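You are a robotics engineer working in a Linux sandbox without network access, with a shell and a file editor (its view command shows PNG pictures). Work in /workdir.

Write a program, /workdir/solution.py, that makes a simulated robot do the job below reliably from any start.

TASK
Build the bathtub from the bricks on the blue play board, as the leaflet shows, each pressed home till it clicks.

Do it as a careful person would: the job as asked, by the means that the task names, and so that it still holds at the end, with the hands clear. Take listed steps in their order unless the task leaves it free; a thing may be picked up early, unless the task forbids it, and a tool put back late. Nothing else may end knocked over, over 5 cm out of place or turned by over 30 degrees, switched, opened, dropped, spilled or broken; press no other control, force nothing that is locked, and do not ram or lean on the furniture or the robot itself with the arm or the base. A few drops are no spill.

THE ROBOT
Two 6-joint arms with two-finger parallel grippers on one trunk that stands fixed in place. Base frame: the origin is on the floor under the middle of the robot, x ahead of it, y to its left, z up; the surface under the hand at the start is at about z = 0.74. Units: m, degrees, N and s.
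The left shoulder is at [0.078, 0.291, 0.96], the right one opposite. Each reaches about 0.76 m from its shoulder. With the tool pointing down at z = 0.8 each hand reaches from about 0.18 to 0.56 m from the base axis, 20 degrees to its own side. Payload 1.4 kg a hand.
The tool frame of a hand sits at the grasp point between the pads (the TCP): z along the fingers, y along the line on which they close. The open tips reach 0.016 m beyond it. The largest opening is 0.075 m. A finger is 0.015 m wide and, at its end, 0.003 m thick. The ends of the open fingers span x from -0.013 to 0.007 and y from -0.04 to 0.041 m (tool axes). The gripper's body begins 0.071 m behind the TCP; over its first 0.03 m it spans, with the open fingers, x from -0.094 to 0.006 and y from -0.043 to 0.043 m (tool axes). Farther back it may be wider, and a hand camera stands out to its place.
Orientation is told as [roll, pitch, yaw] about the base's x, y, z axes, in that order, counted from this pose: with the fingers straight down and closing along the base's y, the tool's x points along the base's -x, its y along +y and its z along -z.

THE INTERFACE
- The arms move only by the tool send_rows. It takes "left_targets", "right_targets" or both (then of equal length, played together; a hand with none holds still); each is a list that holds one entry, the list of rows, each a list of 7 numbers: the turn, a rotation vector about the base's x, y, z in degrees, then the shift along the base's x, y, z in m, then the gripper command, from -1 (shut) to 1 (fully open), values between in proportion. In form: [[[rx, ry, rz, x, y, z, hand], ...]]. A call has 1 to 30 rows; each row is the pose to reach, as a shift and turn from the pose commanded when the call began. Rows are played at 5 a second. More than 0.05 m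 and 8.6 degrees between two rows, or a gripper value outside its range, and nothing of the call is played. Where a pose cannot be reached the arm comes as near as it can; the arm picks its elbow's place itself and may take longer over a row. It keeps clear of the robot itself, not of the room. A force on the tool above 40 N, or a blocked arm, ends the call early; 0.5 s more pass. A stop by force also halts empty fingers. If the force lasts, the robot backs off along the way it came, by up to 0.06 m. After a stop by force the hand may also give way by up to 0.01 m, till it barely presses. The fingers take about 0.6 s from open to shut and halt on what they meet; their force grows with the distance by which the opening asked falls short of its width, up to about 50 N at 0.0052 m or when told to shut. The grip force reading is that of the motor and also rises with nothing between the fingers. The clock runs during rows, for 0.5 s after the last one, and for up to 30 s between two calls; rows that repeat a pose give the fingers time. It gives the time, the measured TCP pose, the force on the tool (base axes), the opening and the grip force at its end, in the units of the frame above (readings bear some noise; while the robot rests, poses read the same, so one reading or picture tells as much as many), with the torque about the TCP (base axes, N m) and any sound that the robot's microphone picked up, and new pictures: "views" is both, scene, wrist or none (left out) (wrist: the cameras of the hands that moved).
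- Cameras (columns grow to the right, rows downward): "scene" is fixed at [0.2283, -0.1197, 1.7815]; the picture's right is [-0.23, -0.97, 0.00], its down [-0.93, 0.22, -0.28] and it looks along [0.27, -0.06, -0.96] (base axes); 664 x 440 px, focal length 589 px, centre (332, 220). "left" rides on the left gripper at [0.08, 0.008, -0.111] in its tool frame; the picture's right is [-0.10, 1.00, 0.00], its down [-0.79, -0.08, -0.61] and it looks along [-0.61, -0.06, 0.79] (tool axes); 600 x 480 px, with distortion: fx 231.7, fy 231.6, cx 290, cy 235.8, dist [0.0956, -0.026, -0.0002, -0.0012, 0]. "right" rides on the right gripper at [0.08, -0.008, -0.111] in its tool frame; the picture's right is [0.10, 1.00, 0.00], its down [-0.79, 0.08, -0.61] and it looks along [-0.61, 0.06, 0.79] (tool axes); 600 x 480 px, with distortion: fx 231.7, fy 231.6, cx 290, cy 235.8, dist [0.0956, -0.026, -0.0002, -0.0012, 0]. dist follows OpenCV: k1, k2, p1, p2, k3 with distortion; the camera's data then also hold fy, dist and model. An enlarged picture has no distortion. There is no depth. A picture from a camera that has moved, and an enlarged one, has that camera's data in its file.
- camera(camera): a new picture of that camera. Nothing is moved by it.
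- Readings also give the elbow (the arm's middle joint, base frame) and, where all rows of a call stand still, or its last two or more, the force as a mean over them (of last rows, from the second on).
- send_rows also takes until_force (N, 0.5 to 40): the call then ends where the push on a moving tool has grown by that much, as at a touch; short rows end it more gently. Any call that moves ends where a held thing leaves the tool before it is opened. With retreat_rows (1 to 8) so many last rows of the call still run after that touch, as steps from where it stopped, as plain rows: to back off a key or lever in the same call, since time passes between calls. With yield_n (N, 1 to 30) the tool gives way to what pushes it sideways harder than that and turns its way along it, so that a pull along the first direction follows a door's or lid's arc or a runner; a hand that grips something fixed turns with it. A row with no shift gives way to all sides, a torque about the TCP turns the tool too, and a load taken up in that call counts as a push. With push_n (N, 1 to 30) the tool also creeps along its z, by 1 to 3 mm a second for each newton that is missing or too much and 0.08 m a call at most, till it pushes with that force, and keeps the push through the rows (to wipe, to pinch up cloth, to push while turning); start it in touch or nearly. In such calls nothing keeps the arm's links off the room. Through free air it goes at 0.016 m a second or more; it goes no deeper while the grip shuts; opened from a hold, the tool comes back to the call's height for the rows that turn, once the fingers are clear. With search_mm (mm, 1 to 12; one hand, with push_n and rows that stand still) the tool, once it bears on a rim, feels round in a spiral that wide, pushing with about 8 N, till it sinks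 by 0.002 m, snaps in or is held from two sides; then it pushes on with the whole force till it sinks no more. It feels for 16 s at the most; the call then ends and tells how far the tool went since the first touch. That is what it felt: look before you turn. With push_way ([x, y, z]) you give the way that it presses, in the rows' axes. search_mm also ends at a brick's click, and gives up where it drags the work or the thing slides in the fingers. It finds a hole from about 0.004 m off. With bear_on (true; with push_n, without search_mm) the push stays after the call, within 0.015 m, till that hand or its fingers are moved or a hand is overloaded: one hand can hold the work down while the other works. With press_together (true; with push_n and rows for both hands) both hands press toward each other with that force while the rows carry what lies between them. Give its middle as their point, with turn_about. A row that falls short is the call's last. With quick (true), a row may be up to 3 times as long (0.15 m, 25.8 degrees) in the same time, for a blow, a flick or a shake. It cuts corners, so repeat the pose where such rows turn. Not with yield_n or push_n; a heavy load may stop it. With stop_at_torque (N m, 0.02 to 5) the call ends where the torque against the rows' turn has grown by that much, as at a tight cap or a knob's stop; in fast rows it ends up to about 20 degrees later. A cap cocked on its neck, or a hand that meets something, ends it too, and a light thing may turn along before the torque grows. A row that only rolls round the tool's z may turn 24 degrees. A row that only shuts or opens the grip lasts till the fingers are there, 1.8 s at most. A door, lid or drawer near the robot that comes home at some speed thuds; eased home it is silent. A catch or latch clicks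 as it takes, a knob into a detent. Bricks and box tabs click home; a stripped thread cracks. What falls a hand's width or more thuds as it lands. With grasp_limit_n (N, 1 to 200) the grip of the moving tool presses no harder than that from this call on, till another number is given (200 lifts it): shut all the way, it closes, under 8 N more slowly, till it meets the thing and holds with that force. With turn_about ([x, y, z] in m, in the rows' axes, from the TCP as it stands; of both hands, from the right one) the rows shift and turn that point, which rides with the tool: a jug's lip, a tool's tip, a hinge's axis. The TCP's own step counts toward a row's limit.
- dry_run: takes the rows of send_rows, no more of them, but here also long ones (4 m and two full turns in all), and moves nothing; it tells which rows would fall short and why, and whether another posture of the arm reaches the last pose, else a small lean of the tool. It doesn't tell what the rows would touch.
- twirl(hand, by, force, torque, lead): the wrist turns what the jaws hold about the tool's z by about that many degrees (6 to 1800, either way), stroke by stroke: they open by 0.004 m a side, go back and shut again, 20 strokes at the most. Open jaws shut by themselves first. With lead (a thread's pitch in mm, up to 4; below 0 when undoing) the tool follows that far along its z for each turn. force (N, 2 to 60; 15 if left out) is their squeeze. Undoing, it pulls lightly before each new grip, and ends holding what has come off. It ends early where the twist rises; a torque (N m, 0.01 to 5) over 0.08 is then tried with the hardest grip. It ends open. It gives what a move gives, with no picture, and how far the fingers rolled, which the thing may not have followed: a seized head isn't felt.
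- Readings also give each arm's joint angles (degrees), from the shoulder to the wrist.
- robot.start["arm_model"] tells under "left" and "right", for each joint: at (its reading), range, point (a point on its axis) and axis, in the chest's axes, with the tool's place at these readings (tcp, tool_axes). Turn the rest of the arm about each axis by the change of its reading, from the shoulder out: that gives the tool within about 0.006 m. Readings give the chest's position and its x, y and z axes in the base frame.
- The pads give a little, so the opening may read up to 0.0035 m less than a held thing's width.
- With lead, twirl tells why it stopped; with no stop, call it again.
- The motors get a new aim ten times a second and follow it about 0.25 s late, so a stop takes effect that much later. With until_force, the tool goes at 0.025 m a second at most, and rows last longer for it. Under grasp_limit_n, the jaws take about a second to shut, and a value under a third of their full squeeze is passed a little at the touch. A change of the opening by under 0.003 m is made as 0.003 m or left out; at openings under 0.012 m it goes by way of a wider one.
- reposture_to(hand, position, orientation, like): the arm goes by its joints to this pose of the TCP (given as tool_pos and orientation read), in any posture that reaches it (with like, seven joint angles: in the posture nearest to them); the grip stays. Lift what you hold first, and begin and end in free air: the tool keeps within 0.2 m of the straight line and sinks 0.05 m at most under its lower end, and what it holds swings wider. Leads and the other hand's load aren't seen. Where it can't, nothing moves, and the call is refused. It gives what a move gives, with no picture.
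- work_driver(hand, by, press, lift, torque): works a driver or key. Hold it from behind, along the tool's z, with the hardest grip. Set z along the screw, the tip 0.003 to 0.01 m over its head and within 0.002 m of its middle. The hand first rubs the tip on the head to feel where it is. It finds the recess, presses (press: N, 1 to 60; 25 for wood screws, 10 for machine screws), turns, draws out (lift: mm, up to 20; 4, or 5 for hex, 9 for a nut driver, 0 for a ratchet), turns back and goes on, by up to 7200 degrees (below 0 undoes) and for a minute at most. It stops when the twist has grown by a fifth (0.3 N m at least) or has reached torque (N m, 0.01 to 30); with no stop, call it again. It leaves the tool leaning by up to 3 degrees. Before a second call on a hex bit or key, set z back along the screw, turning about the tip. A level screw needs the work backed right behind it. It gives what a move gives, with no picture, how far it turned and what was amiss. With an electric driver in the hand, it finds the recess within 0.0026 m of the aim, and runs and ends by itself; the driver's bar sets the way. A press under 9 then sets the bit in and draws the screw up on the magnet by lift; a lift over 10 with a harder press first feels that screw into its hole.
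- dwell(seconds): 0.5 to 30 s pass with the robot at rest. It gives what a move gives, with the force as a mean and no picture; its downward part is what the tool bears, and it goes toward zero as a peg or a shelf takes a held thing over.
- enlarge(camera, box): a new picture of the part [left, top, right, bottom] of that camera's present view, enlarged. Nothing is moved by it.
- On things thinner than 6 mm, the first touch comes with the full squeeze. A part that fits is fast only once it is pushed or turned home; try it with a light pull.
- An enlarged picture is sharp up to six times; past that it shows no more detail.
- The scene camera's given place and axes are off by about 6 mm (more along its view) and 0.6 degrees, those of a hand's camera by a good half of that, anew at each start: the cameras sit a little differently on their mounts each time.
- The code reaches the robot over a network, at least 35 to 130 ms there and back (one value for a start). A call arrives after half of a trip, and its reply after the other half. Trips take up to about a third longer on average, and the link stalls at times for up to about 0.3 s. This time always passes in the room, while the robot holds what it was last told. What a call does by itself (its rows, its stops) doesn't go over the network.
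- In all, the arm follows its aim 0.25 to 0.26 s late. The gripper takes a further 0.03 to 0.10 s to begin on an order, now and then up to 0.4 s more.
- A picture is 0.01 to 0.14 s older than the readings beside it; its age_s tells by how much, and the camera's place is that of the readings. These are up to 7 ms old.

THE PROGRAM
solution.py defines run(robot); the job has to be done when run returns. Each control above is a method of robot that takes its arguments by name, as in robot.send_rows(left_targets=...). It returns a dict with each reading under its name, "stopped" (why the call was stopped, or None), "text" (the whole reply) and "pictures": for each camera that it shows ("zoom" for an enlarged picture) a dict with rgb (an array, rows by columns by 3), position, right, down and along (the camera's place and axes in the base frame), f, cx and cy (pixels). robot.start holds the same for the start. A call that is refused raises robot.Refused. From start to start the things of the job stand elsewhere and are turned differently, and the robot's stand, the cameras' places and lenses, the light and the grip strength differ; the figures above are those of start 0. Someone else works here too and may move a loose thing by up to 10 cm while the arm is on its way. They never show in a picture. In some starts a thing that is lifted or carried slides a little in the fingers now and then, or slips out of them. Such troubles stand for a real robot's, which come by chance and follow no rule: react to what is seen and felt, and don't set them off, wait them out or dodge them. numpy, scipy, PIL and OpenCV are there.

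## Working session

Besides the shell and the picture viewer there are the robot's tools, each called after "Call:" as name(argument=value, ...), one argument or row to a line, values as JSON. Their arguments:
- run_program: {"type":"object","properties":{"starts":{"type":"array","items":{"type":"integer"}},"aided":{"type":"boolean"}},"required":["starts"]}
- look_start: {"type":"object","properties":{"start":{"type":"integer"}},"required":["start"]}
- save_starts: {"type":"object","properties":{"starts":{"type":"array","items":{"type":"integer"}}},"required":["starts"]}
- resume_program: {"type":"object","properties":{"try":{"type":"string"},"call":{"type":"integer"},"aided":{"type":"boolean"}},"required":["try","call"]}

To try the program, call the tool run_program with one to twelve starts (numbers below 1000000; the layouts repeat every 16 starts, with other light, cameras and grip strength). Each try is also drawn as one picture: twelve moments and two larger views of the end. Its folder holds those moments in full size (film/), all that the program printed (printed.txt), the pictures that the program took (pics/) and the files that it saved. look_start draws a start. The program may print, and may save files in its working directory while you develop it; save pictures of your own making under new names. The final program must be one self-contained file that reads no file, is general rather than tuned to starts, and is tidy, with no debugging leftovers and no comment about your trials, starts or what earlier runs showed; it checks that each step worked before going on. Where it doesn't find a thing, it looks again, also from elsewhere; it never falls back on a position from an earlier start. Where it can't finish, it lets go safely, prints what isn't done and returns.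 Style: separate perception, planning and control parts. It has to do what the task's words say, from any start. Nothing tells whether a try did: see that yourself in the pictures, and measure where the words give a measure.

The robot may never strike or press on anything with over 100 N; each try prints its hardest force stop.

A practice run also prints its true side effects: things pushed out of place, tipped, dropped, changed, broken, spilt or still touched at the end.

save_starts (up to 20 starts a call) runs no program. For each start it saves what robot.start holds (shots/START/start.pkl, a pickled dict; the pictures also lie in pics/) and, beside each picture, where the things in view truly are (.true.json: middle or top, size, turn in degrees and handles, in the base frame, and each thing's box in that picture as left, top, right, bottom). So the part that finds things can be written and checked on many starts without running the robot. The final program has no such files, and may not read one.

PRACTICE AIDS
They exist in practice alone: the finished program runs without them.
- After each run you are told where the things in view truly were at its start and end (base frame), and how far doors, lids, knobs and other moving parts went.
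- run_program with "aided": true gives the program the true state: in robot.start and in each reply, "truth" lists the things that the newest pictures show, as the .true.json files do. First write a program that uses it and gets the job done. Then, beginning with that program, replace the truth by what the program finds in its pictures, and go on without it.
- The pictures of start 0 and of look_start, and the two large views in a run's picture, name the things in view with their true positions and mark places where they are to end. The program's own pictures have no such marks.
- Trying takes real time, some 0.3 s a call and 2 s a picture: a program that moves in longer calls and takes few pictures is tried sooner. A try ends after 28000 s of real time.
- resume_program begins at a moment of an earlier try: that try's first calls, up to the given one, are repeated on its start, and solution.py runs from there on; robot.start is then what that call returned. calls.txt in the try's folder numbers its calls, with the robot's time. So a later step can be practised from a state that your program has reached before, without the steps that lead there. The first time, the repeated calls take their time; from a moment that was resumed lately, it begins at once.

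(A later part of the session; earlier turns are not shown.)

```bash
cd /workdir/dev; cat g6_build.py
```

```text
# =============================================================================
# Control: the job
# =============================================================================

SURVEY_ROUNDS = ((0, 385), (12, 385), (6, 375), (-8, 300))
PRESSING, TAMPING = (29, 38), (24, 36)
JUST_GRIPPED, CARRIED = (3, 0.5, 0.1), (0.15, 0.5, 4)
FLUSH = 1.5
MOVES_PER_BRICK, SEARCHES = 16, 3


class Defeat(Exception):
    """The job cannot be finished."""


class Handler:
    """Looks at the table with the cameras of both hands, picks parts up and sets them down."""

    def __init__(self, robot):
        self.right, self.left = self.arms = Arm(robot, "right"), Arm(robot, "left")
        self.scene, self.rounds = Scene(), cycle(SURVEY_ROUNDS)
        self.active, self.held = None, None

    @property
    def held_place(self):
        return self.active.pose @ inverse(self.held.hold)

    @property
    def grip_is_empty(self):
        return self.active.width < self.held.grasp.width - 5

    def check_grip(self):
        if self.held is not None and self.grip_is_empty:
            raise Setback(f"the {self.held.part.kind} slipped out")

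    def travel(self, arm, goal, opening=None):
        """Move one arm to a pose over all parts, after the other arm has made room."""
        if self.active is not arm:
            self.active = self.left if arm is self.right else self.right
            self.travel(self.active, resting(self.active))
            self.active, arm.adrift = arm, True
        scene, load = self.scene, []
        if self.held is not None:
            scene = scene.without(self.held.part)
            load = [apply(inverse(self.held.hold), self.held.part.model.edges[::8, :3])]
        arm.anchor()
        clear, onward = route(arm, scene, goal, max(arm.opening, opening or 0, arm.width), load)
        if clear and opening is not None:
            arm.follow(clear)
            clear = []
        arm.follow(clear + onward, opening)
        self.check_grip()

    def view_from(self, arm, tool):
        """A top view and the upright parts in it. Since they stand level, they also tell the arm's error."""
        self.travel(arm, tool)
        if not arm.calibrated:
            arm.calibrate()
        if arm.opening > 6:
            arm.rest(6, rows=3)
        view, board = arm.top_view(), self.scene.board
        found = find_upright(view, self.scene.built)
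        change = levelling([(part.place, in_room_axes(fit.information, view.camera),
                             BOARD if board is None else board.ground(part.middle)) for part, fit in found.items()],
                           arm.pose[:3, 3], (5, 3, 3))
        arm.correct(change @ arm.pose)
        view.camera = change @ view.camera
        for part in found:
            part.place = change @ part.place
        keep(view, found)
        return view, list(found)

    def survey(self, near=None):
        """Look the table over till all bricks are known, first around a point if one is given."""
        scene, views = self.scene, []
        for part in scene.parts:
            part.fresh = False
        stations = lookouts(self.arms, *next(self.rounds))
        if near is not None:
            stations.sort(key=lambda station: norm(station[1][:2, 3] - near[:2]))
            stations.insert(0, lookout_over(self.arms, near))
        for count, station in enumerate(stations + lookouts(self.arms, *next(self.rounds)), 1):
            views.append(self.view_from(*station))
            if scene.board is None and count >= len(stations):
                scene.board = find_board([board_rim(*view) for view in views])
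            if scene.board is not None:
                scene.take_in(views)
                views = []
                log('survey', 'missing', [str(k) for k in scene.missing])
                if not scene.missing:
                    return

    def screens(self, part):
        """The things that may hide some of a part, as (model, pose)."""
        carried = self.held.part if self.held is not None else None
        return [(other.model, self.held_place if other is carried else other.place)
                for other in self.scene.without(part).parts
                if other is carried or norm(other.middle - part.middle) < 130 and not other.lost]

    def sight(self, part, reach, region=None):
        """Find a part near its known place, mend that place and the arm's error by it, and give the picture."""
        arm = self.active
        for reach in (reach, 30):
            picture = arm.picture(part.corners if region is None else region, reach + 5)
            found = find_near(picture, part, reach, self.screens(part))
            if found is not None:
                break
        else:
            part.lost = True
            raise Setback(f"the {part.kind} is not where it was")
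        up = found.place[:3, :3] @ up_axis(part.place)
        part.level &= angle_between(up, Z) < 5 or self.held is not None
        if part.level:
            pivot = shift(*arm.pose[:3, 3])
            change = pivot @ pose(turn_onto(up, Z)) @ inverse(pivot)
            change = shift(0, 0, part.middle[2] - apply(change, found.middle)[2]) @ change
            arm.correct(change @ arm.pose)
            found.place, picture.camera = change @ found.place, change @ picture.camera
        log('  sight moved', found.middle - part.middle, 'yaw %.1f' % difference(found.place, part.place)[5], 'E', arm.error)
        self.scene.relocate(part, found.place)
        return picture

    def sight_held(self, picture=None, spreads=CARRIED):
        """Measure how the held part sits in the fingers; False if it is not seen there."""
        arm, held, tub = self.active, self.held, self.scene.tub
        picture = picture or arm.picture(apply(self.held_place, held.part.model.corners), 8)
        others = [(tub.model, tub.place)] if tub not in (None, held.part) else []
        hold = find_in_fingers(picture, arm.tool_in_camera, arm.width, held, spreads, others)
        if hold is not None:
            held.hold = hold
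        return hold is not None

    def grip(self, arm, part, grasp):
        """Take hold of a part; False if it turns out to lie so that the grasp does not suit it."""
        log('PICK', part.kind, arm.side, 'at', part.middle, 'tilt %.0f' % part.tilt, 'studs' * grasp.by_studs, 'tool z', (part.place @ grasp.hold)[:3, 2], 't', arm.reply['time'])
        self.travel(arm, backed_off(part.place @ grasp.hold, 40), grasp.opening)
        close = neighbours(self.scene, part, grasp)
        picture = self.sight(part, 24, np.vstack([other.corners for other in (part, *close)]))
        for other in close:
            found = find_near(picture, other, 14, self.screens(other), least_edges=60)
            if found is not None:
                log('  neighbour moved', found.middle - other.middle)
                other.place = settled(found, self.scene.board, picture.camera[:3, 3]) if other.level else found.place
        opening = widest_opening(arm, self.scene, part, grasp)
        if opening is None:
            log('UNSUITED', arm.margin(part.place @ grasp.hold))
            return False
        tool = part.place @ grasp.hold
        arm.glide(backed_off(tool, 34), backed_off(tool, 9 if grasp.by_studs else 22), opening=opening)
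        self.sight(part, 6)
        if not self.home_in(part, grasp.hold, (1.8, 1.5 if grasp.by_studs else 3.5, 1.4), grasp.lands):
            log('UNSTRADDLED')
            arm.glide(backed_off(arm.pose, 40), free=False)
            return False
        arm.rest(0, rows=3)
        log('  shut w %.1f of %.1f' % (arm.width, grasp.width), 'from %.0f' % opening)
        if not -5 < arm.width - grasp.width < 2.5:
            arm.rest(opening, rows=3)
            raise Setback(f"the fingers did not close on the {part.kind}")
        error = difference(inverse(part.place @ grasp.hold) @ arm.pose, pose())
        hold = grasp.shut @ nudged(pose(), error * [1, 0, 1, 0, 1, 0])
        self.held = Held(part, grasp, hold, hold)
        self.sight_held(spreads=JUST_GRIPPED)
        self.held.anchor = self.held.hold
        return True

    def lift(self):
        lifted = shift(0, 0, 14) @ self.active.pose
        self.active.glide(lifted, backed_off(lifted, 12), pace=13)

    def home_in(self, part, hold, allowed, lands, region=None):
        """Bring the tool to a pose in a part's frame; False if its error stays larger than allowed."""
        arm = self.active
        arm.glide(shift(0, 0, -2.5 * lands) @ part.place @ hold, pace=6, free=False)
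        for attempt in range(7):
            self.sight(part, 6, region)
            error = apply(inverse(part.place @ hold), arm.pose[:3, 3])
            log('  at', error)
            if (np.abs(error) < allowed + attempt * np.array([0.2, 0.15, 0.2])).all():
                return True
            miss = difference(arm.pose, part.place @ hold)
            arm.trim(arm.pose[:3, 3], 0.7 * np.r_[miss[:3], 0], False, lands)
        return False

    def set_down(self, place):
        """Carry the held part to a place on the ground, and leave it there."""
        self.travel(self.active, shift(0, 0, 22) @ place @ self.held.hold)
        self.sight_held()
        self.active.lower(place @ self.held.hold)
        log('DOWN', self.held.part.kind, difference(self.held_place, place), 't', self.active.reply['time'])
        self.leave()

    def drag(self, place):
        """Slide the held part over the ground to a place, and leave it there."""
        self.active.glide(shift(0, 0, -1) @ place @ self.held.hold, pace=6, free=False)
        log('DRAGGED', place[:3, 3], difference(self.held_place, place), 't', self.active.reply['time'])
        self.leave()

    def leave(self):
        """Let go of a part that rests on the ground, and see that it stands there."""
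        arm, held, part = self.active, self.held, self.held.part
        part.place = self.held_place
        part.place = settled(part, self.scene.board, part.middle + 1000 * Z)
        part.level, part.view, self.held = True, None, None
        arm.rest(held.grasp.opening, rows=3)
        arm.glide(backed_off(arm.pose, 12), backed_off(arm.pose, 40), free=False)
        self.sight(part, 14)

    def let_go(self):
        """Let go of the held brick on the tub, and raise the hand."""
        arm, held, self.held = self.active, self.held, None
        self.scene.loose.remove(held.part)
        arm.rest(release_opening(held.grasp), rows=3)
        arm.glide(shift(0, 0, 26) @ arm.pose, pace=9, free=False)

    def empty_hand(self):
        """Put down what the hand still holds, and draw it back. A brick that the studs may hold stays on them."""
        arm, held = self.active, self.held
        if held is not None:
            arm.rest(0)
            if self.grip_is_empty:
                held.part.lost, self.held = True, None
            elif held.perched:
                arm.lower(arm.pose)
                self.let_go()
            else:
                arm.glide(shift(0, 0, 25) @ arm.pose, free=False)
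                spots = parking_spots(self.right, self.scene.board, arm.pose[:3, 3]) * (held.part.kind != BASE)
                place = plan_set_down(arm, self.scene, held.part, held.grasp, spots)
                return self.set_down(held.part.place if place is None else place)
        if arm.pose[2, 3] < BOARD + 140:
            arm.glide(backed_off(arm.pose, 35), free=False)


class Builder(Handler):
    """Works through the leaflet with the right arm."""

    def __init__(self, robot):
        super().__init__(robot)
        self.planner, self.setbacks = Planner(self.arms, self.scene), (Setback, robot.Refused)
        self.fastened, self.searches = 0, 0

    @property
    def unclicked(self):
        """How many bricks on the tub are not home: each clicks as it goes home, and pops if it comes loose again."""
        return self.scene.built - sum(arm.clicks - arm.pops for arm in self.arms)

    def over_seat(self, step, height, shy=0.0):
        """The tool's pose with the held brick over its place, shy of the bricks beside it."""
        away = -shy * sum((direction for direction, _ in walls(step)), np.zeros(3))
        return self.scene.tub.place @ shift(*away + height * Z) @ step.place @ self.held.hold

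    def around(self, step):
        """The corners of the region around a step's place."""
        x, y = np.maximum(step.kind.half[:2] + 2, 38)
        return apply(self.scene.tub.place @ step.place, list(product((-x, x), (-y, y), (0, 20))))

    def gauge(self, step, reach):
        """Where the held brick is from its place, seen in one picture of both."""
        tub = self.scene.tub
        self.check_grip()
        region = np.vstack([self.around(step), apply(self.held_place, self.held.part.model.corners)])
        picture = self.sight(tub, reach, region)
        if not self.sight_held(picture) and reach > 8:
            raise Setback(f"the {step.kind} does not sit in the fingers as it should")
        reading = Reading(step, tub.place, self.held_place, picture.camera[:3, 3])
        log(' gauge', reading.error, 'h %.2f x %.2f lean %.2f' % (reading.centred_height, reading.across, reading.lean), 'level', reading.level, 't', self.right.reply['time'])
        return reading

    def set_brick(self, step):
        """Bring the held brick onto its studs, press it home and let go."""
        arm, held, scene = self.right, self.held, self.scene
        log('SET', step.kind)
        self.travel(arm, self.over_seat(step, max(scene.tub.model.high[2] - step.place[2, 3], 0) + 12, 2))
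        self.gauge(step, 20)
        for _ in range(6):
            if finger_room(step, held.hold, held.grasp) < 0.3 or angle_between(held.hold[:3, 2], -Z) > 7:
                raise Setback(f"the {step.kind} has slid in the fingers")
            self.approach(step)
            held.perched = True
            if self.seat(step):
                self.let_go()
                return scene.add_brick()
            if self.is_caught(step):
                self.let_go()
                return self.adopt(step)
            held.perched = False
            log('ANEW')
        raise Setback(f"the {step.kind} would not go onto its studs")

    def approach(self, step):
        """Lower the held brick onto its place in stages."""
        arm = self.right
        wall = max([STUD_HEIGHT] + [height for _, height in walls(step)])
        for height in (wall + 6, STUD_HEIGHT + 6) if wall > 10 else (wall + 5,):
            arm.glide(self.over_seat(step, height, 2.5 if wall > 10 else 0.6), free=False)
            if height > wall:
                arm.anchor()
            self.gauge(step, 5)
        arm.glide(self.over_seat(step, -1, 0.3), pace=5, free=False)

    def seat(self, step):
        """Hop the held brick about till the studs enter it, and press it; whether it clicked home."""
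        arm, last, action, presses, stuck, clicked, doubt = self.right, None, None, 0, 0, False, 1.5
        for _ in range(26):
            reading = self.gauge(step, 4)
            if clicked and reading.is_home(2.3):
                return True
            if action == "hop":
                presses, stuck = (presses, stuck + 1) if reading.is_like(last) else (0, 0)
            if action == "lower" and reading.height > last.height - 1:
                doubt = reading.clearance + 1
            on_studs = reading.on_studs(0.2 * min(stuck, 3))
            if reading.astray and not on_studs or presses > 3 or presses > 1 and reading.is_home(FLUSH):
                return False
            if on_studs and (action != "press" or presses == 1 and reading.centred_height < 3.7):
                action, presses, clicks = "press", presses + 1, arm.clicks
                arm.press(reading.middle, PRESSING[presses > 1], -reading.error[3:])
                clicked |= arm.clicks > clicks
            elif reading.clearance > doubt:
                action = "lower"
                arm.glide(self.over_seat(step, -1), pace=5, free=False)
            else:
                feeling = np.r_[0.45 * turn(137 * presses * Z)[0, :2], 0, 0] * (presses > 1)
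                again, action = action == "hop" and reading.level == last.level, "hop"
                log('   hop', reading.miss + feeling, 'lift %.2f' % arm.lift, arm.slack[:, 3:].ravel())
                arm.trim(reading.place[:3, 3], reading.miss + feeling, again, True)
            last = reading
        return False

    def is_caught(self, step):
        """Whether the studs hold the held brick: lifted a little, it does not come away from the tub."""
        arm, before = self.right, self.gauge(step, 4)
        if before.is_home(FLUSH) or before.height > 9:
            return before.is_home(FLUSH)
        start = arm.pose
        arm.glide(shift(0, 0, 10) @ start, pace=5, free=False)
        caught = self.gauge(step, 6).height < before.height + 2.5
        log('CAUGHT' if caught else 'FREE', difference(arm.pose, start))
        if caught:
            arm.lower(start, 12)
        return caught

    def hover(self, step):
        """Hold the shut fingers over a step's place. Give their pose on its brick, and a picture of the place."""
        tub, tool = self.scene.tub, plan_tamping(self.right, self.scene, step)
        if tool is None:
            raise Setback(f"the place of the {step.kind} is out of reach")
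        self.travel(self.right, backed_off(tub.place @ tool, 25), 0)
        return tool, self.sight(tub, 20, self.around(step))

    def tamp(self, step, tool, force):
        """Press a step's brick with the shut fingertips that hover over it; whether something was heard."""
        arm, tub = self.right, self.scene.tub
        sounds = arm.clicks + arm.pops
        log('TAMP', step.kind, LEAFLET.index(step), 'unclicked', self.unclicked, 'call', arm.robot.calls)
        arm.glide(backed_off(tub.place @ tool, 9), pace=8, free=False)
        self.sight(tub, 6, self.around(step))
        if self.home_in(tub, tool, (2.2, 1.6, 5), True, self.around(step)):
            arm.press(apply(arm.pose, TIP * Z), force)
        arm.glide(shift(0, 0, 25) @ arm.pose, pace=9, free=False)
        return arm.clicks + arm.pops > sounds

    def adopt(self, step):
        """See to a brick that may be on the tub but has not clicked: tamp it home, or else list it as a loose one."""
        scene = self.scene
        brick = Part(step.kind, scene.tub.place @ step.place, model_of(step.kind))
        scene.loose.append(brick)
        log('ADOPT', step.kind)
        for force in (*TAMPING, None):
            tool, picture = self.hover(step)
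            height = height_on_tub(picture, step, scene.tub)
            if height is None or height < FLUSH or force is None:
                break
            self.tamp(step, tool, force)
        scene.loose.remove(brick)
        if height is not None and height < FLUSH:
            return scene.add_brick()
        brick.place = scene.tub.place @ shift(0, 0, STUD_HEIGHT) @ step.place
        brick = find_near(picture, brick, 25, [(scene.tub.model, scene.tub.place)], least_edges=40)
        scene.loose += [brick] * (brick is not None)

    def fasten(self):
        """Tamp the bricks that were set last, till all are known to be home."""
        scene = self.scene
        log('DONE', scene.built, 'unclicked', self.unclicked, 't', self.right.reply['time'], 'call', self.right.robot.calls, 'rt %.0f' % (time.time() - T0))
        if self.unclicked > 0:
            steps = [step for step in reversed(LEAFLET[:scene.built]) if plan_tamping(self.right, scene, step) is not None]
            for force, step in product(TAMPING, steps[:5]):
                for _ in range(4):
                    if self.unclicked <= 0 or not self.tamp(step, self.hover(step)[0], force):
                        break
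            log('FASTENED unclicked', self.unclicked)
        self.fastened = scene.built

    def advance(self):
        """Make the next move that the job needs."""
        scene, planner, step = self.scene, self.planner, LEAFLET[self.scene.built]
        if not scene.known(step.kind):
            raise Setback(f"the {step.kind} is not in sight")
        move = planner.next_move()
        if move is None:
            planner.failures.clear()
            raise Setback(f"no grasp leads on toward setting the {step.kind}")
        move.part.place = move.start
        planner.failures[move.arm, move.grasp] += 1
        if not self.grip(move.arm, move.part, move.grasp):
            move.arm.adrift = True
            return
        planner.sitings[scene.built] += move.part is scene.tub
        if move.part is scene.tub and scene.built:
            self.drag(move.goal)
        elif move.goal is not None:
            self.lift()
            self.set_down(move.goal)
        else:
            self.lift()
            self.set_brick(step)
        scene.tub.place = facing_right(scene.tub.place, scene.built)
        planner.failures.clear()

    def recover(self):
        """Empty the hand and look again: first where the hand is, and at last on the tub for the next brick."""
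        scene, near = self.scene, None
        if scene.board is not None:
            near, self.active.adrift = self.active.pose[:3, 3], True
            self.empty_hand()
        for _ in range(SEARCHES):
            self.survey(near)
            wanted = [step for step in LEAFLET[scene.built:][:1] if step.kind in scene.missing]
            if wanted and scene.known(BASE) and plan_tamping(self.right, scene, wanted[0]) is not None:
                self.adopt(wanted[0])
            unseen = [kind for kind in scene.needed[:2] if not scene.known(kind)]
            if not unseen:
                return
        raise Defeat(f"the {unseen[0]} is nowhere to be seen")

    def build(self):
        """Set all bricks, with a new look at the table after each setback."""
        moves, in_doubt = 0, True
        while self.fastened < len(LEAFLET):
            built = self.scene.built
            try:
                if in_doubt:
                    self.recover()
                    in_doubt = False
                log('== call', self.right.robot.calls, 'cpu %.0f rt %.0f' % (time.process_time(), time.time() - T0), freeze(self))
                if self.fastened < self.scene.built:
                    self.fasten()
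                else:
                    self.advance()
            except self.setbacks as setback:
                print(f"Looking again, because {setback}.")
                log('SETBACK call', self.right.robot.calls)
                in_doubt = True
            moves = moves + 1 if self.scene.built == built else 0
            if moves >= MOVES_PER_BRICK:
                raise Defeat("no move leads on")

    def withdraw(self):
        """Empty the hand and take it away from the table."""
        for action in [self.empty_hand] * (self.held is not None) + [lambda: self.travel(self.right, resting(self.right))]:
            try:
                action()
            except self.setbacks as setback:
                print(f"While drawing back, {setback}.")


def run(robot):
    robot = rec(robot)
    builder = Builder(robot)
    try:
        builder.build()
    except Defeat as defeat:
        print(f"Giving up, because {defeat}.")
    builder.withdraw()
    left = [f"{step.kind} (step {step.number})" for step in LEAFLET[builder.scene.built:]]
    if left:
        print("Not set: " + ", ".join(left))
    if builder.unclicked > 0:
        print(f"Not heard to click home: {builder.unclicked} of the bricks on the tub.")
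    elif not left:
        print("The bathtub is built; every brick has clicked home.")
    log(dump(builder))
```

```bash
cd /workdir/dev; cat g3_survey.py
```

```text
# =============================================================================
# Perception: finding bricks and the board from above
# =============================================================================

SCALE = 2.0
STUD_LEVEL = BOARD + 17
VIEW_LIMITS = np.array([310, 200])


@cache
def model_of(kind):
    return Model([(kind, pose())], 1.5 if kind.studs_x < 6 else 2.0, 16 if len(kind.studs) < 10 else 12)


@cache
def tub_model(count):
    """The base with the first so many bricks of the leaflet on it."""
    return Model([(BASE, pose())] + [(step.kind, step.place) for step in LEAFLET[:count]])


@dataclass(eq=False)
class Part:
    """A brick, or the base with all that is built on it, somewhere in the room."""

    kind: Kind
    place: np.ndarray
    model: Model
    evidence: float = 0.0
    level: bool = False
    fresh: bool = False
    view: object = None
    lost: bool = False

    @property
    def middle(self):
        return apply(self.place, [0, 0, self.kind.height / 2])

    @property
    def corners(self):
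        return apply(self.place, self.model.corners)

    @property
    def tilt(self):
        return angle_between(self.place[:3, 2], Z)

    @property
    def outline(self):
        return cv2.convexHull(apply(self.place, self.kind.corners)[:, :2].astype(np.float32))

    def overlaps(self, other):
        if self.kind == other.kind and norm(self.middle - other.middle) < (14 if self.view is other.view else 40):
            return True
        shared = cv2.intersectConvexConvex(self.outline, other.outline)[0]
        return shared > 0.3 * min(cv2.contourArea(self.outline), cv2.contourArea(other.outline))


def top_view(tiles, camera):
    """Join pictures from one camera pose into one that looks straight down from there."""
    f = SCALE * (camera[2, 3] - STUD_LEVEL)
    axes = turn(heading(camera[:3, 0]) * Z) @ np.diag([1.0, -1, -1])
    to_view = axes.T @ camera[:3, :3]
    rays = np.vstack([tile.ray(np.array([[0, 0], [0, 1], [1, 0], [1, 1]]) * tile.size) for tile in tiles]) @ to_view.T
    corners = np.clip(f * rays[:, :2] / np.maximum(rays[:, 2:], 0.05), -VIEW_LIMITS * SCALE, VIEW_LIMITS * SCALE)
    origin, size = corners.min(0), tuple(np.ptp(corners, axis=0).astype(int))
    lens = np.array([[f, 0, -origin[0]], [0, f, -origin[1]], [0, 0, 1]])
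    canvas, covered = np.zeros((*size[::-1], 3), np.float32), np.zeros(size[::-1], bool)
    for tile in tiles:
        warp = lens @ to_view @ np.linalg.inv([[tile.f, 0, tile.centre[0]], [0, tile.f, tile.centre[1]], [0, 0, 1]])
        colours = cv2.warpPerspective(tile.rgb, warp, size, flags=cv2.INTER_CUBIC, borderMode=cv2.BORDER_REPLICATE)
        valid = cv2.warpPerspective(1 - tile.blocked, warp, size, flags=cv2.INTER_NEAREST) > 0
        shared = valid & covered
        gain = canvas[shared].mean(0) / colours[shared].mean(0) if shared.sum() > 200 else 1.0
        canvas[valid & ~covered] = (colours * gain)[valid & ~covered]
        covered |= valid
    view = Picture(np.clip(canvas, 0, 255).astype(np.uint8), f, -origin, pose(axes, camera[:3, 3]))
    view.blocked = cv2.dilate((~covered).astype(np.uint8), np.ones((7, 7), np.uint8))
    return view


def on_level(view, pixels, height):
    """The points of the room that show at these pixels, if they lie at this height."""
    rays = view.ray(pixels) @ view.camera[:3, :3].T
    return view.camera[:3, 3] + rays * (height - view.camera[2, 3]) / rays[..., 2:]


def hue(colour):
    colour = np.asarray(colour, float) + 4
    return colour / colour.sum(-1, keepdims=True)


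def hue_error(hues, kind):
    """How far hues are from a kind's own; 1 where they are nearer to that of another kind of the same size."""
    errors = {other: np.linalg.norm(hues - hue(COLOURS[other.colour]), axis=-1)
              for other in KINDS if np.array_equal(other.half, kind.half)}
    return np.where(errors[kind] <= np.min(list(errors.values()), axis=0), errors[kind], 1.0)


def find_studs(view):
    """Pixels and colours of the studs in a top view: a dark hole inside a round rim."""
    log = np.log(view.smooth)
    gx, gy = cv2.Sobel(log, cv2.CV_32F, 1, 0, scale=1 / 8), cv2.Sobel(log, cv2.CV_32F, 0, 1, scale=1 / 8)
    mean = np.ones((1, 3), np.float32) / 3
    xx, yy, xy, gx, gy = [cv2.transform(v, mean) for v in (gx * gx, gy * gy, gx * gy, gx, gy)]
    weight = ((view.blocked == 0) / (xx + yy + 0.02 ** 2)).astype(np.float32)
    y, x = np.mgrid[-13:14, -13:14] / SCALE
    angle, score = np.arctan2(y, x), 0
    for field, radius, pattern in ((0.7 * gx * weight ** 0.5, HOLE_RADIUS, np.cos(angle)),
                                   (0.7 * gy * weight ** 0.5, HOLE_RADIUS, np.sin(angle)),
                                   (0.3 * (xx - yy) * weight, STUD_RADIUS, np.cos(2 * angle)),
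                                   (0.6 * xy * weight, STUD_RADIUS, np.sin(2 * angle))):
        ring = np.exp(-0.5 * ((np.hypot(x, y) - radius) / 0.35) ** 2)
        score = score + cv2.filter2D(field, -1, (ring * pattern / ring.sum()).astype(np.float32))
    rows, columns = np.nonzero((score >= cv2.dilate(score, np.ones((29, 29), np.uint8))) & (score > 0.57))
    return np.c_[columns, rows].astype(float), cv2.blur(view.rgb, (13, 13))[rows, columns]


def stud_grids(pixels, colours):
    """Studs of one colour on a common grid, each group as their numbers and their cells."""
    points, hues = pixels / SCALE, hue(colours)
    alike = np.linalg.norm(hues[:, None] - hues, axis=2) < 0.1
    misfit = np.abs(np.linalg.norm(points[:, None] - points, axis=2) - PITCH) + 99 * ~alike
    grids = []
    for seed, partner in sorted(zip(*np.nonzero(np.triu(misfit < 2.5))), key=misfit.__getitem__):
        if any(seed in cells and partner in cells for cells in grids):
            continue
        along = points[partner] - points[seed]
        axes = np.array([along, PITCH * unit(along[::-1] * [1, -1])])
        cells, queue = {seed: np.zeros(2, int)}, [seed]
        for stud in queue:
            for move in ((1, 0), (-1, 0), (0, 1), (0, -1), (2, 0), (-2, 0)):
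                miss = np.linalg.norm(points - points[stud] - move @ axes, axis=1) + 99 * ~alike[stud]
                if miss.min() < 2.5 and miss.argmin() not in cells:
                    cells[miss.argmin()] = cells[stud] + move
                    queue.append(miss.argmin())
        grids.append(cells)
    grids += [{i: np.zeros(2, int)} for i in range(len(points)) if not any(i in cells for cells in grids)]
    return [(list(cells), np.array(list(cells.values()))) for cells in grids]


def grid_places(view, kind, pixels, cells):
    """Level poses of a brick that explain a grid of studs and leave no stud in plain view unfound."""
    top = kind.height + STUD_HEIGHT
    points = on_level(view, pixels, BOARD + top)[:, :2] @ [1, 1j]
    studs = kind.studs + top * Z
    for quarter in range(2 if kind.symmetry == 180 else 1):
        grid = PITCH * (cells @ [1, 1j]) * 1j ** quarter
        grid -= grid.real.min() + 1j * grid.imag.min()
        yaw = np.angle(np.vdot(grid - grid.mean(), points - points.mean()))
        for corner in studs[:, :2] @ [1, 1j]:
            own = grid + corner
            if own.real.max() < kind.half[0] and own.imag.max() < kind.half[1]:
                origin = points.mean() - own.mean() * np.exp(1j * yaw)
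                place = pose(turn(np.degrees(yaw) * Z), (origin.real, origin.imag, BOARD))
                shown = view.usable(view.project(apply(inverse(view.camera) @ place, studs)), 10)
                if len(cells) >= max(0.72 * shown.sum(), 0.5 * len(studs)):
                    yield place


def green_patches(view):
    """For each green area: its points in the room, and the direction of its straight sides."""
    colours = cv2.blur(view.rgb, (5, 5)).astype(np.float32) + 4
    green = (colours[..., 1] > 1.3 * np.maximum(colours[..., 0], colours[..., 2])) & (view.blocked == 0)
    green = cv2.morphologyEx(green.astype(np.uint8), cv2.MORPH_OPEN, np.ones((5, 5), np.uint8))
    count, labels = cv2.connectedComponents(cv2.dilate(green, np.ones((41, 41), np.uint8)))
    for label in range(1, count):
        rows, columns = np.nonzero(green * (labels == label))
        if len(rows) > 3000:
            pixels = np.c_[columns, rows]
            hull = cv2.convexHull(pixels)[:, 0]
            rim = np.vstack([np.linspace(a, b, int(norm(b - a) / 4) + 1) for a, b in zip(hull, np.roll(hull, 1, 0))])
            rim = rim[(cv2.dilate(view.blocked, np.ones((11, 11), np.uint8)) == 0)[tuple(rim.astype(int).T[::-1])]]
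            points, rim = on_level(view, pixels[::5], BOARD + PLATE), on_level(view, rim, BOARD + PLATE)

            def straightness(yaw):
                own = (rim @ turn(yaw * Z))[:, :2]
                return np.exp(-np.minimum(own - own.min(0), own.max(0) - own) / 1.5).sum()

            if len(rim) > 20:
                yield points, max(np.arange(0, 90, 0.5), key=straightness)


def base_places(points, yaw):
    """Level poses in which the base covers these points and is flush with them on two sides."""
    for axes in (turn(yaw * Z), turn((yaw + 90) * Z)):
        low, high = np.percentile(points @ axes, (0.2, 99.8), axis=0)
        spare = (BASE.half - (high - low) / 2)[:2]
        if spare.min() > -9:
            for offset in product(*[(-room, room) if room > 2.5 else (0,) for room in spare]):
                yield pose(axes, axes @ np.r_[(low + high)[:2] / 2 + offset, BOARD])


def fit_part(view, kind, model, place, level=False):
    """Fit a part near a pose in the room; its evidence is the share of its edges that the picture shows."""
    back = inverse(view.camera)
    shifts, turns = ((20, 20, 0.3), (0.2, 0.2, 20)) if level else ((20, 20, 6), (6, 6, 20))
    fit = refine(view, model, back @ place, (8, 6, 4, 4, 3, 2, 2), prior=belief(back @ place, back[:3, :3], shifts, turns))
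    evidence = fit.support.sum() / len(model.seen_from(inverse(fit.place)[:3, 3]))
    return Part(kind, view.camera @ fit.place, model, evidence, level, True, view.token), fit


def find_tub(view, built):
    """The base with so many bricks on it, found by its colour, with its fit."""
    model, back, found = tub_model(built), inverse(view.camera), []
    for points, yaw in green_patches(view):
        for place, half_turn in product(base_places(points, yaw), (0,) if is_symmetric(built) else (0, 180)):
            place = back @ facing_right(place @ spin(Z, half_turn), built)
            fit = track(view, model, place, 6, belief(place, back[:3, :3], (10, 10, 4), (2, 2, 4)))
            if fit.score > 0.45:
                found.append(fit_part(view, BASE, model, view.camera @ fit.place))
    found = [(part, fit) for part, fit in found if fit.score > 0.6 and part.evidence > 0.35]
    return sorted(found, key=lambda entry: -entry[1].score)[:1]


def find_upright(view, built):
    """The tub and all bricks of a top view that show their studs, each with its fit."""
    pixels, colours = find_studs(view)
    found = dict(find_tub(view, built))
    for members, cells in stud_grids(pixels, colours):
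        colour = np.median(hue(colours[members]), axis=0)
        for kind in KINDS:
            if kind != BASE and hue_error(colour, kind) < 0.14:
                for place in grid_places(view, kind, pixels[members], cells):
                    part, fit = fit_part(view, kind, model_of(kind), place)
                    if fit.score < 0.78:
                        top = shift(*apply(place, kind.height * Z))
                        leaning = fit_part(view, kind, part.model, top @ spin(Y, -16) @ inverse(top) @ place)
                        part, fit = max((part, fit), leaning, key=lambda entry: entry[1].score)
                    if fit.score > 0.6 and part.evidence > 0.5:
                        found[part] = fit
    return {part: found[part] for part in without_doubles(found)}


def find_again(view, part):
    """A known part, if the view shows it at or near its place."""
    back = inverse(view.camera)
    place = back @ part.place
    fit = track(view, part.model, place, 14, belief(place, back[:3, :3], (10, 10, 3), (1, 1, 4)))
    evidence = fit.support.sum() / len(part.model.seen_from(inverse(fit.place)[:3, 3]))
    again = Part(part.kind, view.camera @ fit.place, part.model, evidence - 0.1, part.level, True, view.token)
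    if part.level:
        sight = again.middle - view.camera[:3, 3]
        again.place = shift(*sight * (part.middle[2] - again.middle[2]) / sight[2]) @ again.place
    return [again] if evidence > 0.55 and (part.kind == BASE or has_colour(view, again)) else []


def cover(view, parts):
    """A mask of the pixels that these parts take up."""
    mask = np.zeros_like(view.blocked)
    for part in parts:
        for kind, place in part.model.members:
            corners = kind.corners + np.sign(kind.corners - Z) * [1.5, 1.5, 0] + (kind.corners * Z > 0) * STUD_HEIGHT
            pixels = view.project(apply(inverse(view.camera) @ part.place @ place, corners))
            cv2.fillConvexPoly(mask, cv2.convexHull(np.clip(pixels, -1e4, 1e4).round().astype(np.int32)), 1)
    return mask


def has_colour(view, part):
    mask, pixels = 0 * view.blocked, view.project(apply(inverse(view.camera) @ part.place, part.model.edges[:, :3]))
    cv2.fillConvexPoly(mask, cv2.convexHull(np.clip(pixels, -1e4, 1e4).round().astype(np.int32)), 1)
    errors = hue_error(hue(view.smooth[mask > view.blocked] - 14), part.kind)
    return len(errors) > 0 and np.percentile(errors, 30) < 0.11


def find_toppled(view, kind, known, board):
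    """Bricks of a kind that lie on a side or on their studs, away from the known parts."""
    masked = view.masked(view.blocked | cover(view, known))
    back, model, guesses = inverse(view.camera), model_of(kind), []
    attitudes = [spin(X, 180)] + [spin(X, 90), spin(Y, 90)][:(kind.height == BRICK) + (kind.studs_x == 2 * kind.studs_y)]
    middle = on_level(view, view.size / 2, TABLE)
    for attitude in attitudes:
        for yaw in np.arange(0, 360, min(15, 180 / kind.half[0])):
            place = set_on(spin(Z, yaw) @ attitude, kind, (*middle[:2], (TABLE + BOARD) / 2))
            rows = model.seen_from(apply(inverse(place), middle + 5000 * Z))
            upper = apply(place, rows[:, :3])[:, 2] > apply(place, model.centre)[2] - 3
            rows = rows[upper & (np.abs(rows[:, 3:6] @ place[2, :3]) < 0.5)]
            table = slide(masked, rows[::1 + len(rows) // 120], back @ place, view.size.max() / 2, 4)
            guesses += [(value, view.camera @ moved_in_view(view, model, back @ place, pixels))
                        for value, pixels in peaks(table, 2, 4)]
    found = []
    for _, place in sorted(guesses, key=lambda guess: -guess[0])[:12]:
        for level in (False, True):
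            part = Part(kind, place, model)
            part, _ = fit_part(masked, kind, model, settled(part, board, view.camera[:3, 3]), level)
            place = part.place
        before_leaflet = part.middle[0] < np.polyval(board.back, part.middle[1]) + 35
        if part.evidence > 0.58 and before_leaflet and has_colour(masked, part):
< truncated lines 289-296 >
...ot) - np.r_[points[:8, :2].mean(0), points[:, 2].min()])


def up_axis(place):
    """The axis of a brick's own frame that points most nearly upward."""
    index = np.abs(place[2, :3]).argmax()
    return np.eye(3)[index] * np.sign(place[2, index])


def settled(part, board, eye):
    """A part's pose, set level on the ground along the line of sight."""
    place = part.place
    if part.kind.round and abs(place[2, 2]) < 0.7:
        place = place @ spin(Z, heading(place[2, :2]) - 90)
    place = pose(turn_onto(place[:3, :3] @ up_axis(place), Z) @ place[:3, :3])
    ground = float(board.ground(part.middle))
    height = Part(part.kind, set_on(place, part.kind, ground * Z), part.model).middle[2]
    middle = eye + (part.middle - eye) * (height - eye[2]) / (part.middle[2] - eye[2])
    return set_on(place, part.kind, (*middle[:2], ground))


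def grounded(view, part, board):
    """The part level on its ground, unless the view plainly shows it leaning."""
    place = settled(part, board, view.camera[:3, 3])
    level, _ = fit_part(view, part.kind, part.model, place, level=True)
    if level.evidence > part.evidence - 0.03 or part.tilt < 2.5:
        level.place = settled(level, board, view.camera[:3, 3])
        return level
    rise = TABLE - apply(part.place, part.kind.corners)[:, 2].min()
    if rise > -6:
        sight = part.middle - view.camera[:3, 3]
        part.place = shift(*sight * rise / sight[2]) @ part.place
    return part


def without_doubles(parts):
    kept = []
    for part in sorted(parts, key=lambda p: (p.lost, p.kind != BASE, -p.evidence - 0.3 * p.fresh)):
        if not any(part.overlaps(other) for other in kept):
            kept.append(part)
    return kept


def levelling(sightings, pivot, spreads):
    """The rise and the tilt about the pivot that set parts level on their ground.

    A sighting is a pose, its information matrix in the room's axes, and the height of its ground."""
    terms = []
    for place, information, ground in sightings:
        spread = 4 * np.linalg.inv(information + 1e-3 * np.eye(6))[2:5, 2:5] + np.diag([0.3, 0.1, 0.1]) ** 2
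        x, y = np.radians(place[:2, 3] - pivot[:2])
        terms.append((np.array([[1, y, -x], [0, 1, 0], [0, 0, 1]]), np.linalg.inv(spread),
                      np.r_[ground - place[2, 3], turn_of(turn_onto(place[:3, 2], Z))[:2]]))
    change = np.zeros(3)
    for width in (30, 15, 8, 4, 3, 3):
        matrix, pull = np.diag(np.asarray(spreads, float) ** -2), np.zeros(3)
        for jacobian, weight, miss in terms:
            rest = miss - jacobian @ change
            weight = weight / (1 + rest @ weight @ rest / width ** 2)
            matrix, pull = matrix + jacobian.T @ weight @ jacobian, pull + jacobian.T @ weight @ miss
        change = np.linalg.solve(matrix, pull)
    return shift(*pivot + change[0] * Z) @ pose(turn([*change[1:], 0])) @ shift(*-pivot)


def in_room_axes(information, camera):
    axes = np.kron(np.eye(2), camera[:3, :3])
    return axes @ information @ axes.T


@dataclass
class Board:
    """The play board: its front and back edges as lines x(y), and its ends."""

    front: np.ndarray
    back: np.ndarray
    ends: tuple

    def ground(self, points):
        x, y = np.asarray(points)[..., 0], np.asarray(points)[..., 1]
        inside = (x > np.polyval(self.front, y)) & (x < np.polyval(self.back, y))
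        return np.where(inside & (y > self.ends[0]) & (y < self.ends[1]), BOARD, TABLE)


def board_rim(view, parts):
    """Points of the room where the blue board meets the table, each with its outward direction."""
    free = (view.blocked | cv2.dilate(cover(view, parts), np.ones((9, 9), np.uint8))) == 0
    smooth = cv2.blur(view.smooth, (5, 5))
    blueness = np.log(smooth[..., 2] / smooth[..., 0])
    neutral = blueness[free & (np.abs(blueness) < 0.25)]
    blue = free & (blueness > (np.median(neutral) if len(neutral) else 0) + 0.24)
    blue = cv2.morphologyEx(blue.astype(np.uint8), cv2.MORPH_OPEN, np.ones((21, 21), np.uint8))
    table = cv2.morphologyEx((free & (blue == 0)).astype(np.uint8), cv2.MORPH_OPEN, np.ones((15, 15), np.uint8))
    rows, columns = np.nonzero(blue & cv2.dilate(table, np.ones((3, 3), np.uint8)))
    soft = cv2.blur(table.astype(np.float32) - blue, (15, 15))
    outward = unit(np.c_[cv2.Sobel(soft, -1, 1, 0)[rows, columns], cv2.Sobel(soft, -1, 0, 1)[rows, columns]])
    return np.c_[on_level(view, np.c_[columns, rows], BOARD)[:, :2], outward @ view.camera[:2, :2].T]


def find_board(rims):
    """The board from points of its rim. Bricks may hide its long edges near the ends, so the short edges count too."""
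    rim, lines, along = np.vstack(rims), [], []
    for side in (-1, 1):
        points = rim[side * rim[:, 2] > 0.95]
        if len(points) < 200:
            return None
        line = np.array([0, np.median(points[:, 0])])
        for width in (25, 10):
            near = points[np.abs(points[:, 0] - np.polyval(line, points[:, 1])) < width]
            line = np.polyfit(near[:, 1], near[:, 0], 1)
        lines.append(line)
        along.extend(near[:, 1])
    x, y, _, outward = rim.T
    ends, between = [], (x > np.polyval(lines[0], y)) & (x < np.polyval(lines[1], y))
    for side, end in zip((-1, 1), np.percentile(along, (0.5, 99.5))):
        edge = y[between & (side * outward > 0.95) & (np.abs(y - end - 60 * side) < 80)]
        ends.append(np.median(edge) if len(edge) > 100 else end)
    return Board(*lines, tuple(ends))


def track(picture, model, place, reach, prior, screens=(), turns=(0,)):
    """Find a model within reach (mm) of a pose in the camera's frame, also turned about the room's upright."""
    centre, upright = apply(place, model.centre), picture.camera[2, :3]
    pixels = reach * picture.f / centre[2]
    step = 2 if pixels < 40 else 4
    guesses = []
    for angle in turns:
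        guess = shift(*centre) @ spin(upright, angle) @ shift(*-centre) @ place
        rows = visible_edges(picture, model, guess, screens)
        rows = rows[::1 + len(rows) // 700]
        table = slide(picture, rows, guess, pixels, step, np.where(rows[:, 6] == OUTLINE, 2.0, 1.0))
        guesses += [(value, moved_in_view(picture, model, guess, offset))
                    for value, offset in peaks(table, 3, step)]
    guesses.sort(key=lambda guess: -guess[0])
    best = None
    for _, guess in guesses[:5]:
        fit = refine(picture, model, guess, (10, 7, 5, 4, 3, 2, 2), screens, (guess, prior[1]))
        if best is None or fit.score > best.score:
            best = fit
        if best.score > 0.8 or reach < 7 and best.score > 0.6:
            break
    return best_of_neighbours(picture, model, best, prior, screens)


def best_of_neighbours(picture, model, fit, prior, screens):
    """Studs repeat, so a fit may be whole studs off: move it by a stud while that fits better."""
    kind = model.members[0][0]
    moves = [sign * PITCH * axis for axis, studs in ((X, kind.studs_x), (Y, kind.studs_y)) if studs > 1
             for sign in (-1, 1)]
    while fit.score > 0.35 and fit.weakest < 0.8 * fit.score:
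        places = [fit.place @ shift(*move) for move in moves]
        others = [refine(picture, model, place, (4, 2), screens, (place, prior[1])) for place in places]
        better = max(others, key=lambda other: other.score, default=fit)
        if better.score < fit.score + 0.015:
            break
        fit = refine(picture, model, better.place, (3, 2), screens, (better.place, prior[1]))
    return fit


def find_near(picture, part, reach, others, least_edges=12):
    """The part as it is seen near its known place, or None; others are the (model, pose) pairs that may hide it."""
    back = inverse(picture.camera)
    if apply(back @ part.place, part.model.centre)[2] < 40:
        return None
    tilt = 1.5 if part.level else 4
    prior = belief(back @ part.place, back[:3, :3], (15, 15, 4), (tilt, tilt, 6))
    turns = (0, -4, 4) if reach > 10 and part.kind.studs_x > 2 else (0,)
    screens = [(model, back @ place) for model, place in others]
    fit = track(picture, part.model, back @ part.place, reach, prior, screens, turns)
    found = replace(part, place=picture.camera @ fit.place)
    show(picture, fit, 'sight')
    log(' fit', part.kind, '%.2f/%.2f' % (fit.score, fit.weakest), len(fit.rows), '' if part.kind == BASE or has_colour(picture, found) else 'NOCOLOUR')
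    if fit.score < (0.57 if reach > 10 else 0.5) or len(fit.rows) < least_edges:
        return None
    return found if part.kind == BASE or fit.weakest > 0.3 and (reach < 10 or has_colour(picture, found)) else None


@dataclass
class Held:
    """A part in the fingers: the tool's pose in the part's frame, as last seen and as first gripped."""

    part: Part
    grasp: object
    hold: np.ndarray
    anchor: np.ndarray
    perched: bool = False


def find_in_fingers(picture, tool, opening, held, spreads, others):
    """The tool's pose in the held part's frame, or None; tool is its pose in the camera's frame.

    A picture tells little of a small brick's distance and lean. But the pads keep it square, and as a rule
    where they took it, within these spreads along the tool's axes."""
    model = held.part.model.facing(apply(held.anchor, inverse(tool)[:3, 3] * [1, 0, 1]))
    screens = [(other, inverse(picture.camera) @ place) for other, place in others]
    screens.append((Fingers(picture, tool, opening), tool))
    picture, place = picture.masked(0 * picture.blocked), tool @ inverse(held.hold)
    gripped = belief(tool @ inverse(held.anchor), tool[:3, :3], spreads, (0.2, 0.8, 0.2), apply(tool, 12 * Z))
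    fit = refine(picture, model, place, (8, 6, 4, 3, 2, 2), screens, gripped)
    if fit.score < 0.8:
        free = track(picture, model, place, 10, belief(place, tool[:3, :3], (3, 1, 3), (1, 5, 1)), screens)
        again = refine(picture, model, free.place, (4, 3, 2, 2), screens, gripped)
        log('  free %.2f again %.2f first %.2f' % (free.score, again.score, fit.score))
        fit = max((fit, 0.0), (again, 0.02), (free, 0.15), key=lambda entry: entry[0].score - entry[1])[0]
    show(picture, fit, 'held')
    log(' held %.2f/%.2f' % (fit.score, fit.weakest), 'slid', difference(inverse(tool) @ fit.place, inverse(held.anchor)), 'w %.1f' % opening)
    return inverse(fit.place) @ tool if fit.score > 0.52 else None


def height_on_tub(picture, step, tub):
    """How high a step's brick stands over its place, if it is seen squarely there; the tub's model is without it."""
    seat, model = inverse(picture.camera) @ tub.place @ step.place, model_of(step.kind)
    screens = [(tub.model, inverse(picture.camera) @ tub.place)]
    prior = belief(seat @ shift(0, 0, 2), seat[:3, :3], (0.04, 0.04, 4), (0.5, 1, 0.2))
    fit = max((refine(picture, model, seat @ shift(0, 0, height), (6, 4, 3, 2), screens, prior) for height in (0, 2, 4)),
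              key=lambda option: option.score)
    height = apply(inverse(seat), fit.place[:3, 3])[2]
    show(picture, fit, 'seated')
    log(' seated %.2f height %.2f' % (fit.score, height), len(fit.rows))
    return height if fit.score > 0.68 and -2 < height < 6 else None


@cache
def walls(step):
    """The bricks right beside a step's place, as (direction in the base's frame, height over the place)."""
    model, built = model_of(step.kind), tub_model(LEAFLET.index(step))
    rim = apply(step.place, model.edges[model.edges[:, 2] == 0, :3])
    found = []
    for direction in (X, -X, Y, -Y):
        heights = [height for height in (PLATE, 2 * PLATE, BRICK)
                   if built.distance(rim + 2 * direction + (height - 1) * Z).min() == 0]
        found += [(direction, max(heights))] if heights else []
    return found


@cache
def footing(step):
    """The studs that a step's brick goes onto, in the frame of its place."""
    studs = np.vstack([apply(inverse(step.place) @ place, kind.studs + kind.height * Z)
                       for kind, place in tub_model(LEAFLET.index(step)).members])
    return studs[(np.abs(studs) < [*step.kind.half[:2], 1]).all(1)]


class Reading:
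    """Where a brick is seen from its place. Its distance from the camera is less sure than its direction."""

    def __init__(self, step, tub, place, eye):
        seat = tub @ step.place
        self.place, self.error = place, difference(place, seat)
        self.error[5] *= step.kind.symmetry > 1
        sight = apply(place, step.kind.height * Z) - eye
        self.slope = sight[:2] / -sight[2]
        self.walls = [(tub[:2, :3] @ direction, height) for direction, height in walls(step)]
        studs = footing(step) @ seat[:3, :3].T
        self.middle = seat[:3, 3] + studs.mean(0)
        self.lean = float(-np.cross(np.radians(self.error[3:]), studs)[:, 2].min())
        self.twist = float(np.radians(abs(self.error[5])) * np.linalg.norm(studs, axis=1).max())
        self.height = self.error[2]
        self.centred_height = self.height + self.error[:2] @ self.slope / (self.slope @ self.slope)
        self.across = norm(self.aside(self.centred_height))

    def aside(self, height):
        """How far the brick is to the side of its place, if it truly is this high over it."""
        return self.error[:2] + (self.height - height) * self.slope

    @property
    def level(self):
        """The height of what is most likely to bear the brick: its studs or a brick beside it."""
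        levels = [STUD_HEIGHT]
        for direction, height in self.walls:
            levels += [level for level, overlap in ((height, 0.2), (height + STUD_HEIGHT, 3.0))
                       if self.aside(level + self.lean) @ direction + self.twist > overlap]
        return min(levels, key=lambda level: abs(self.height - self.lean - 0.4 - level))

    @property
    def clearance(self):
        """How high the brick seems to hang over that level."""
        return self.height - self.lean - 0.4 - self.level

    @property
    def miss(self):
        """The error (x, y, z, yaw) that a hop has to mend."""
        height = self.height - 0.4 if self.clearance > 4.5 else self.level + self.lean
        return np.r_[self.aside(height), 0, self.error[5] * (self.twist > 0.12)]

    def on_studs(self, leeway=0.0):
        """Whether the brick sits so squarely on its studs that they may have entered it."""
        highest = min([7.5] + [height - 0.8 for _, height in self.walls]) if self.centred_height > 2.4 - leeway else 3
        misfits = (self.across - 0.6, self.twist - 0.5, self.centred_height - self.lean - 4.5, self.height - highest)
        return max(misfits) < leeway

    @property
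    def astray(self):
        return self.lean > 0.9 or norm(self.error[3:5]) > 3 or norm(self.error[:2]) > (4.5 if self.height < 2.5 else 9)

    def is_like(self, other):
        return norm(self.aside(STUD_HEIGHT) - other.aside(STUD_HEIGHT)) < 0.15

    def is_home(self, tolerance):
        return max(self.centred_height + self.lean, self.across, self.height / 2) < tolerance
```

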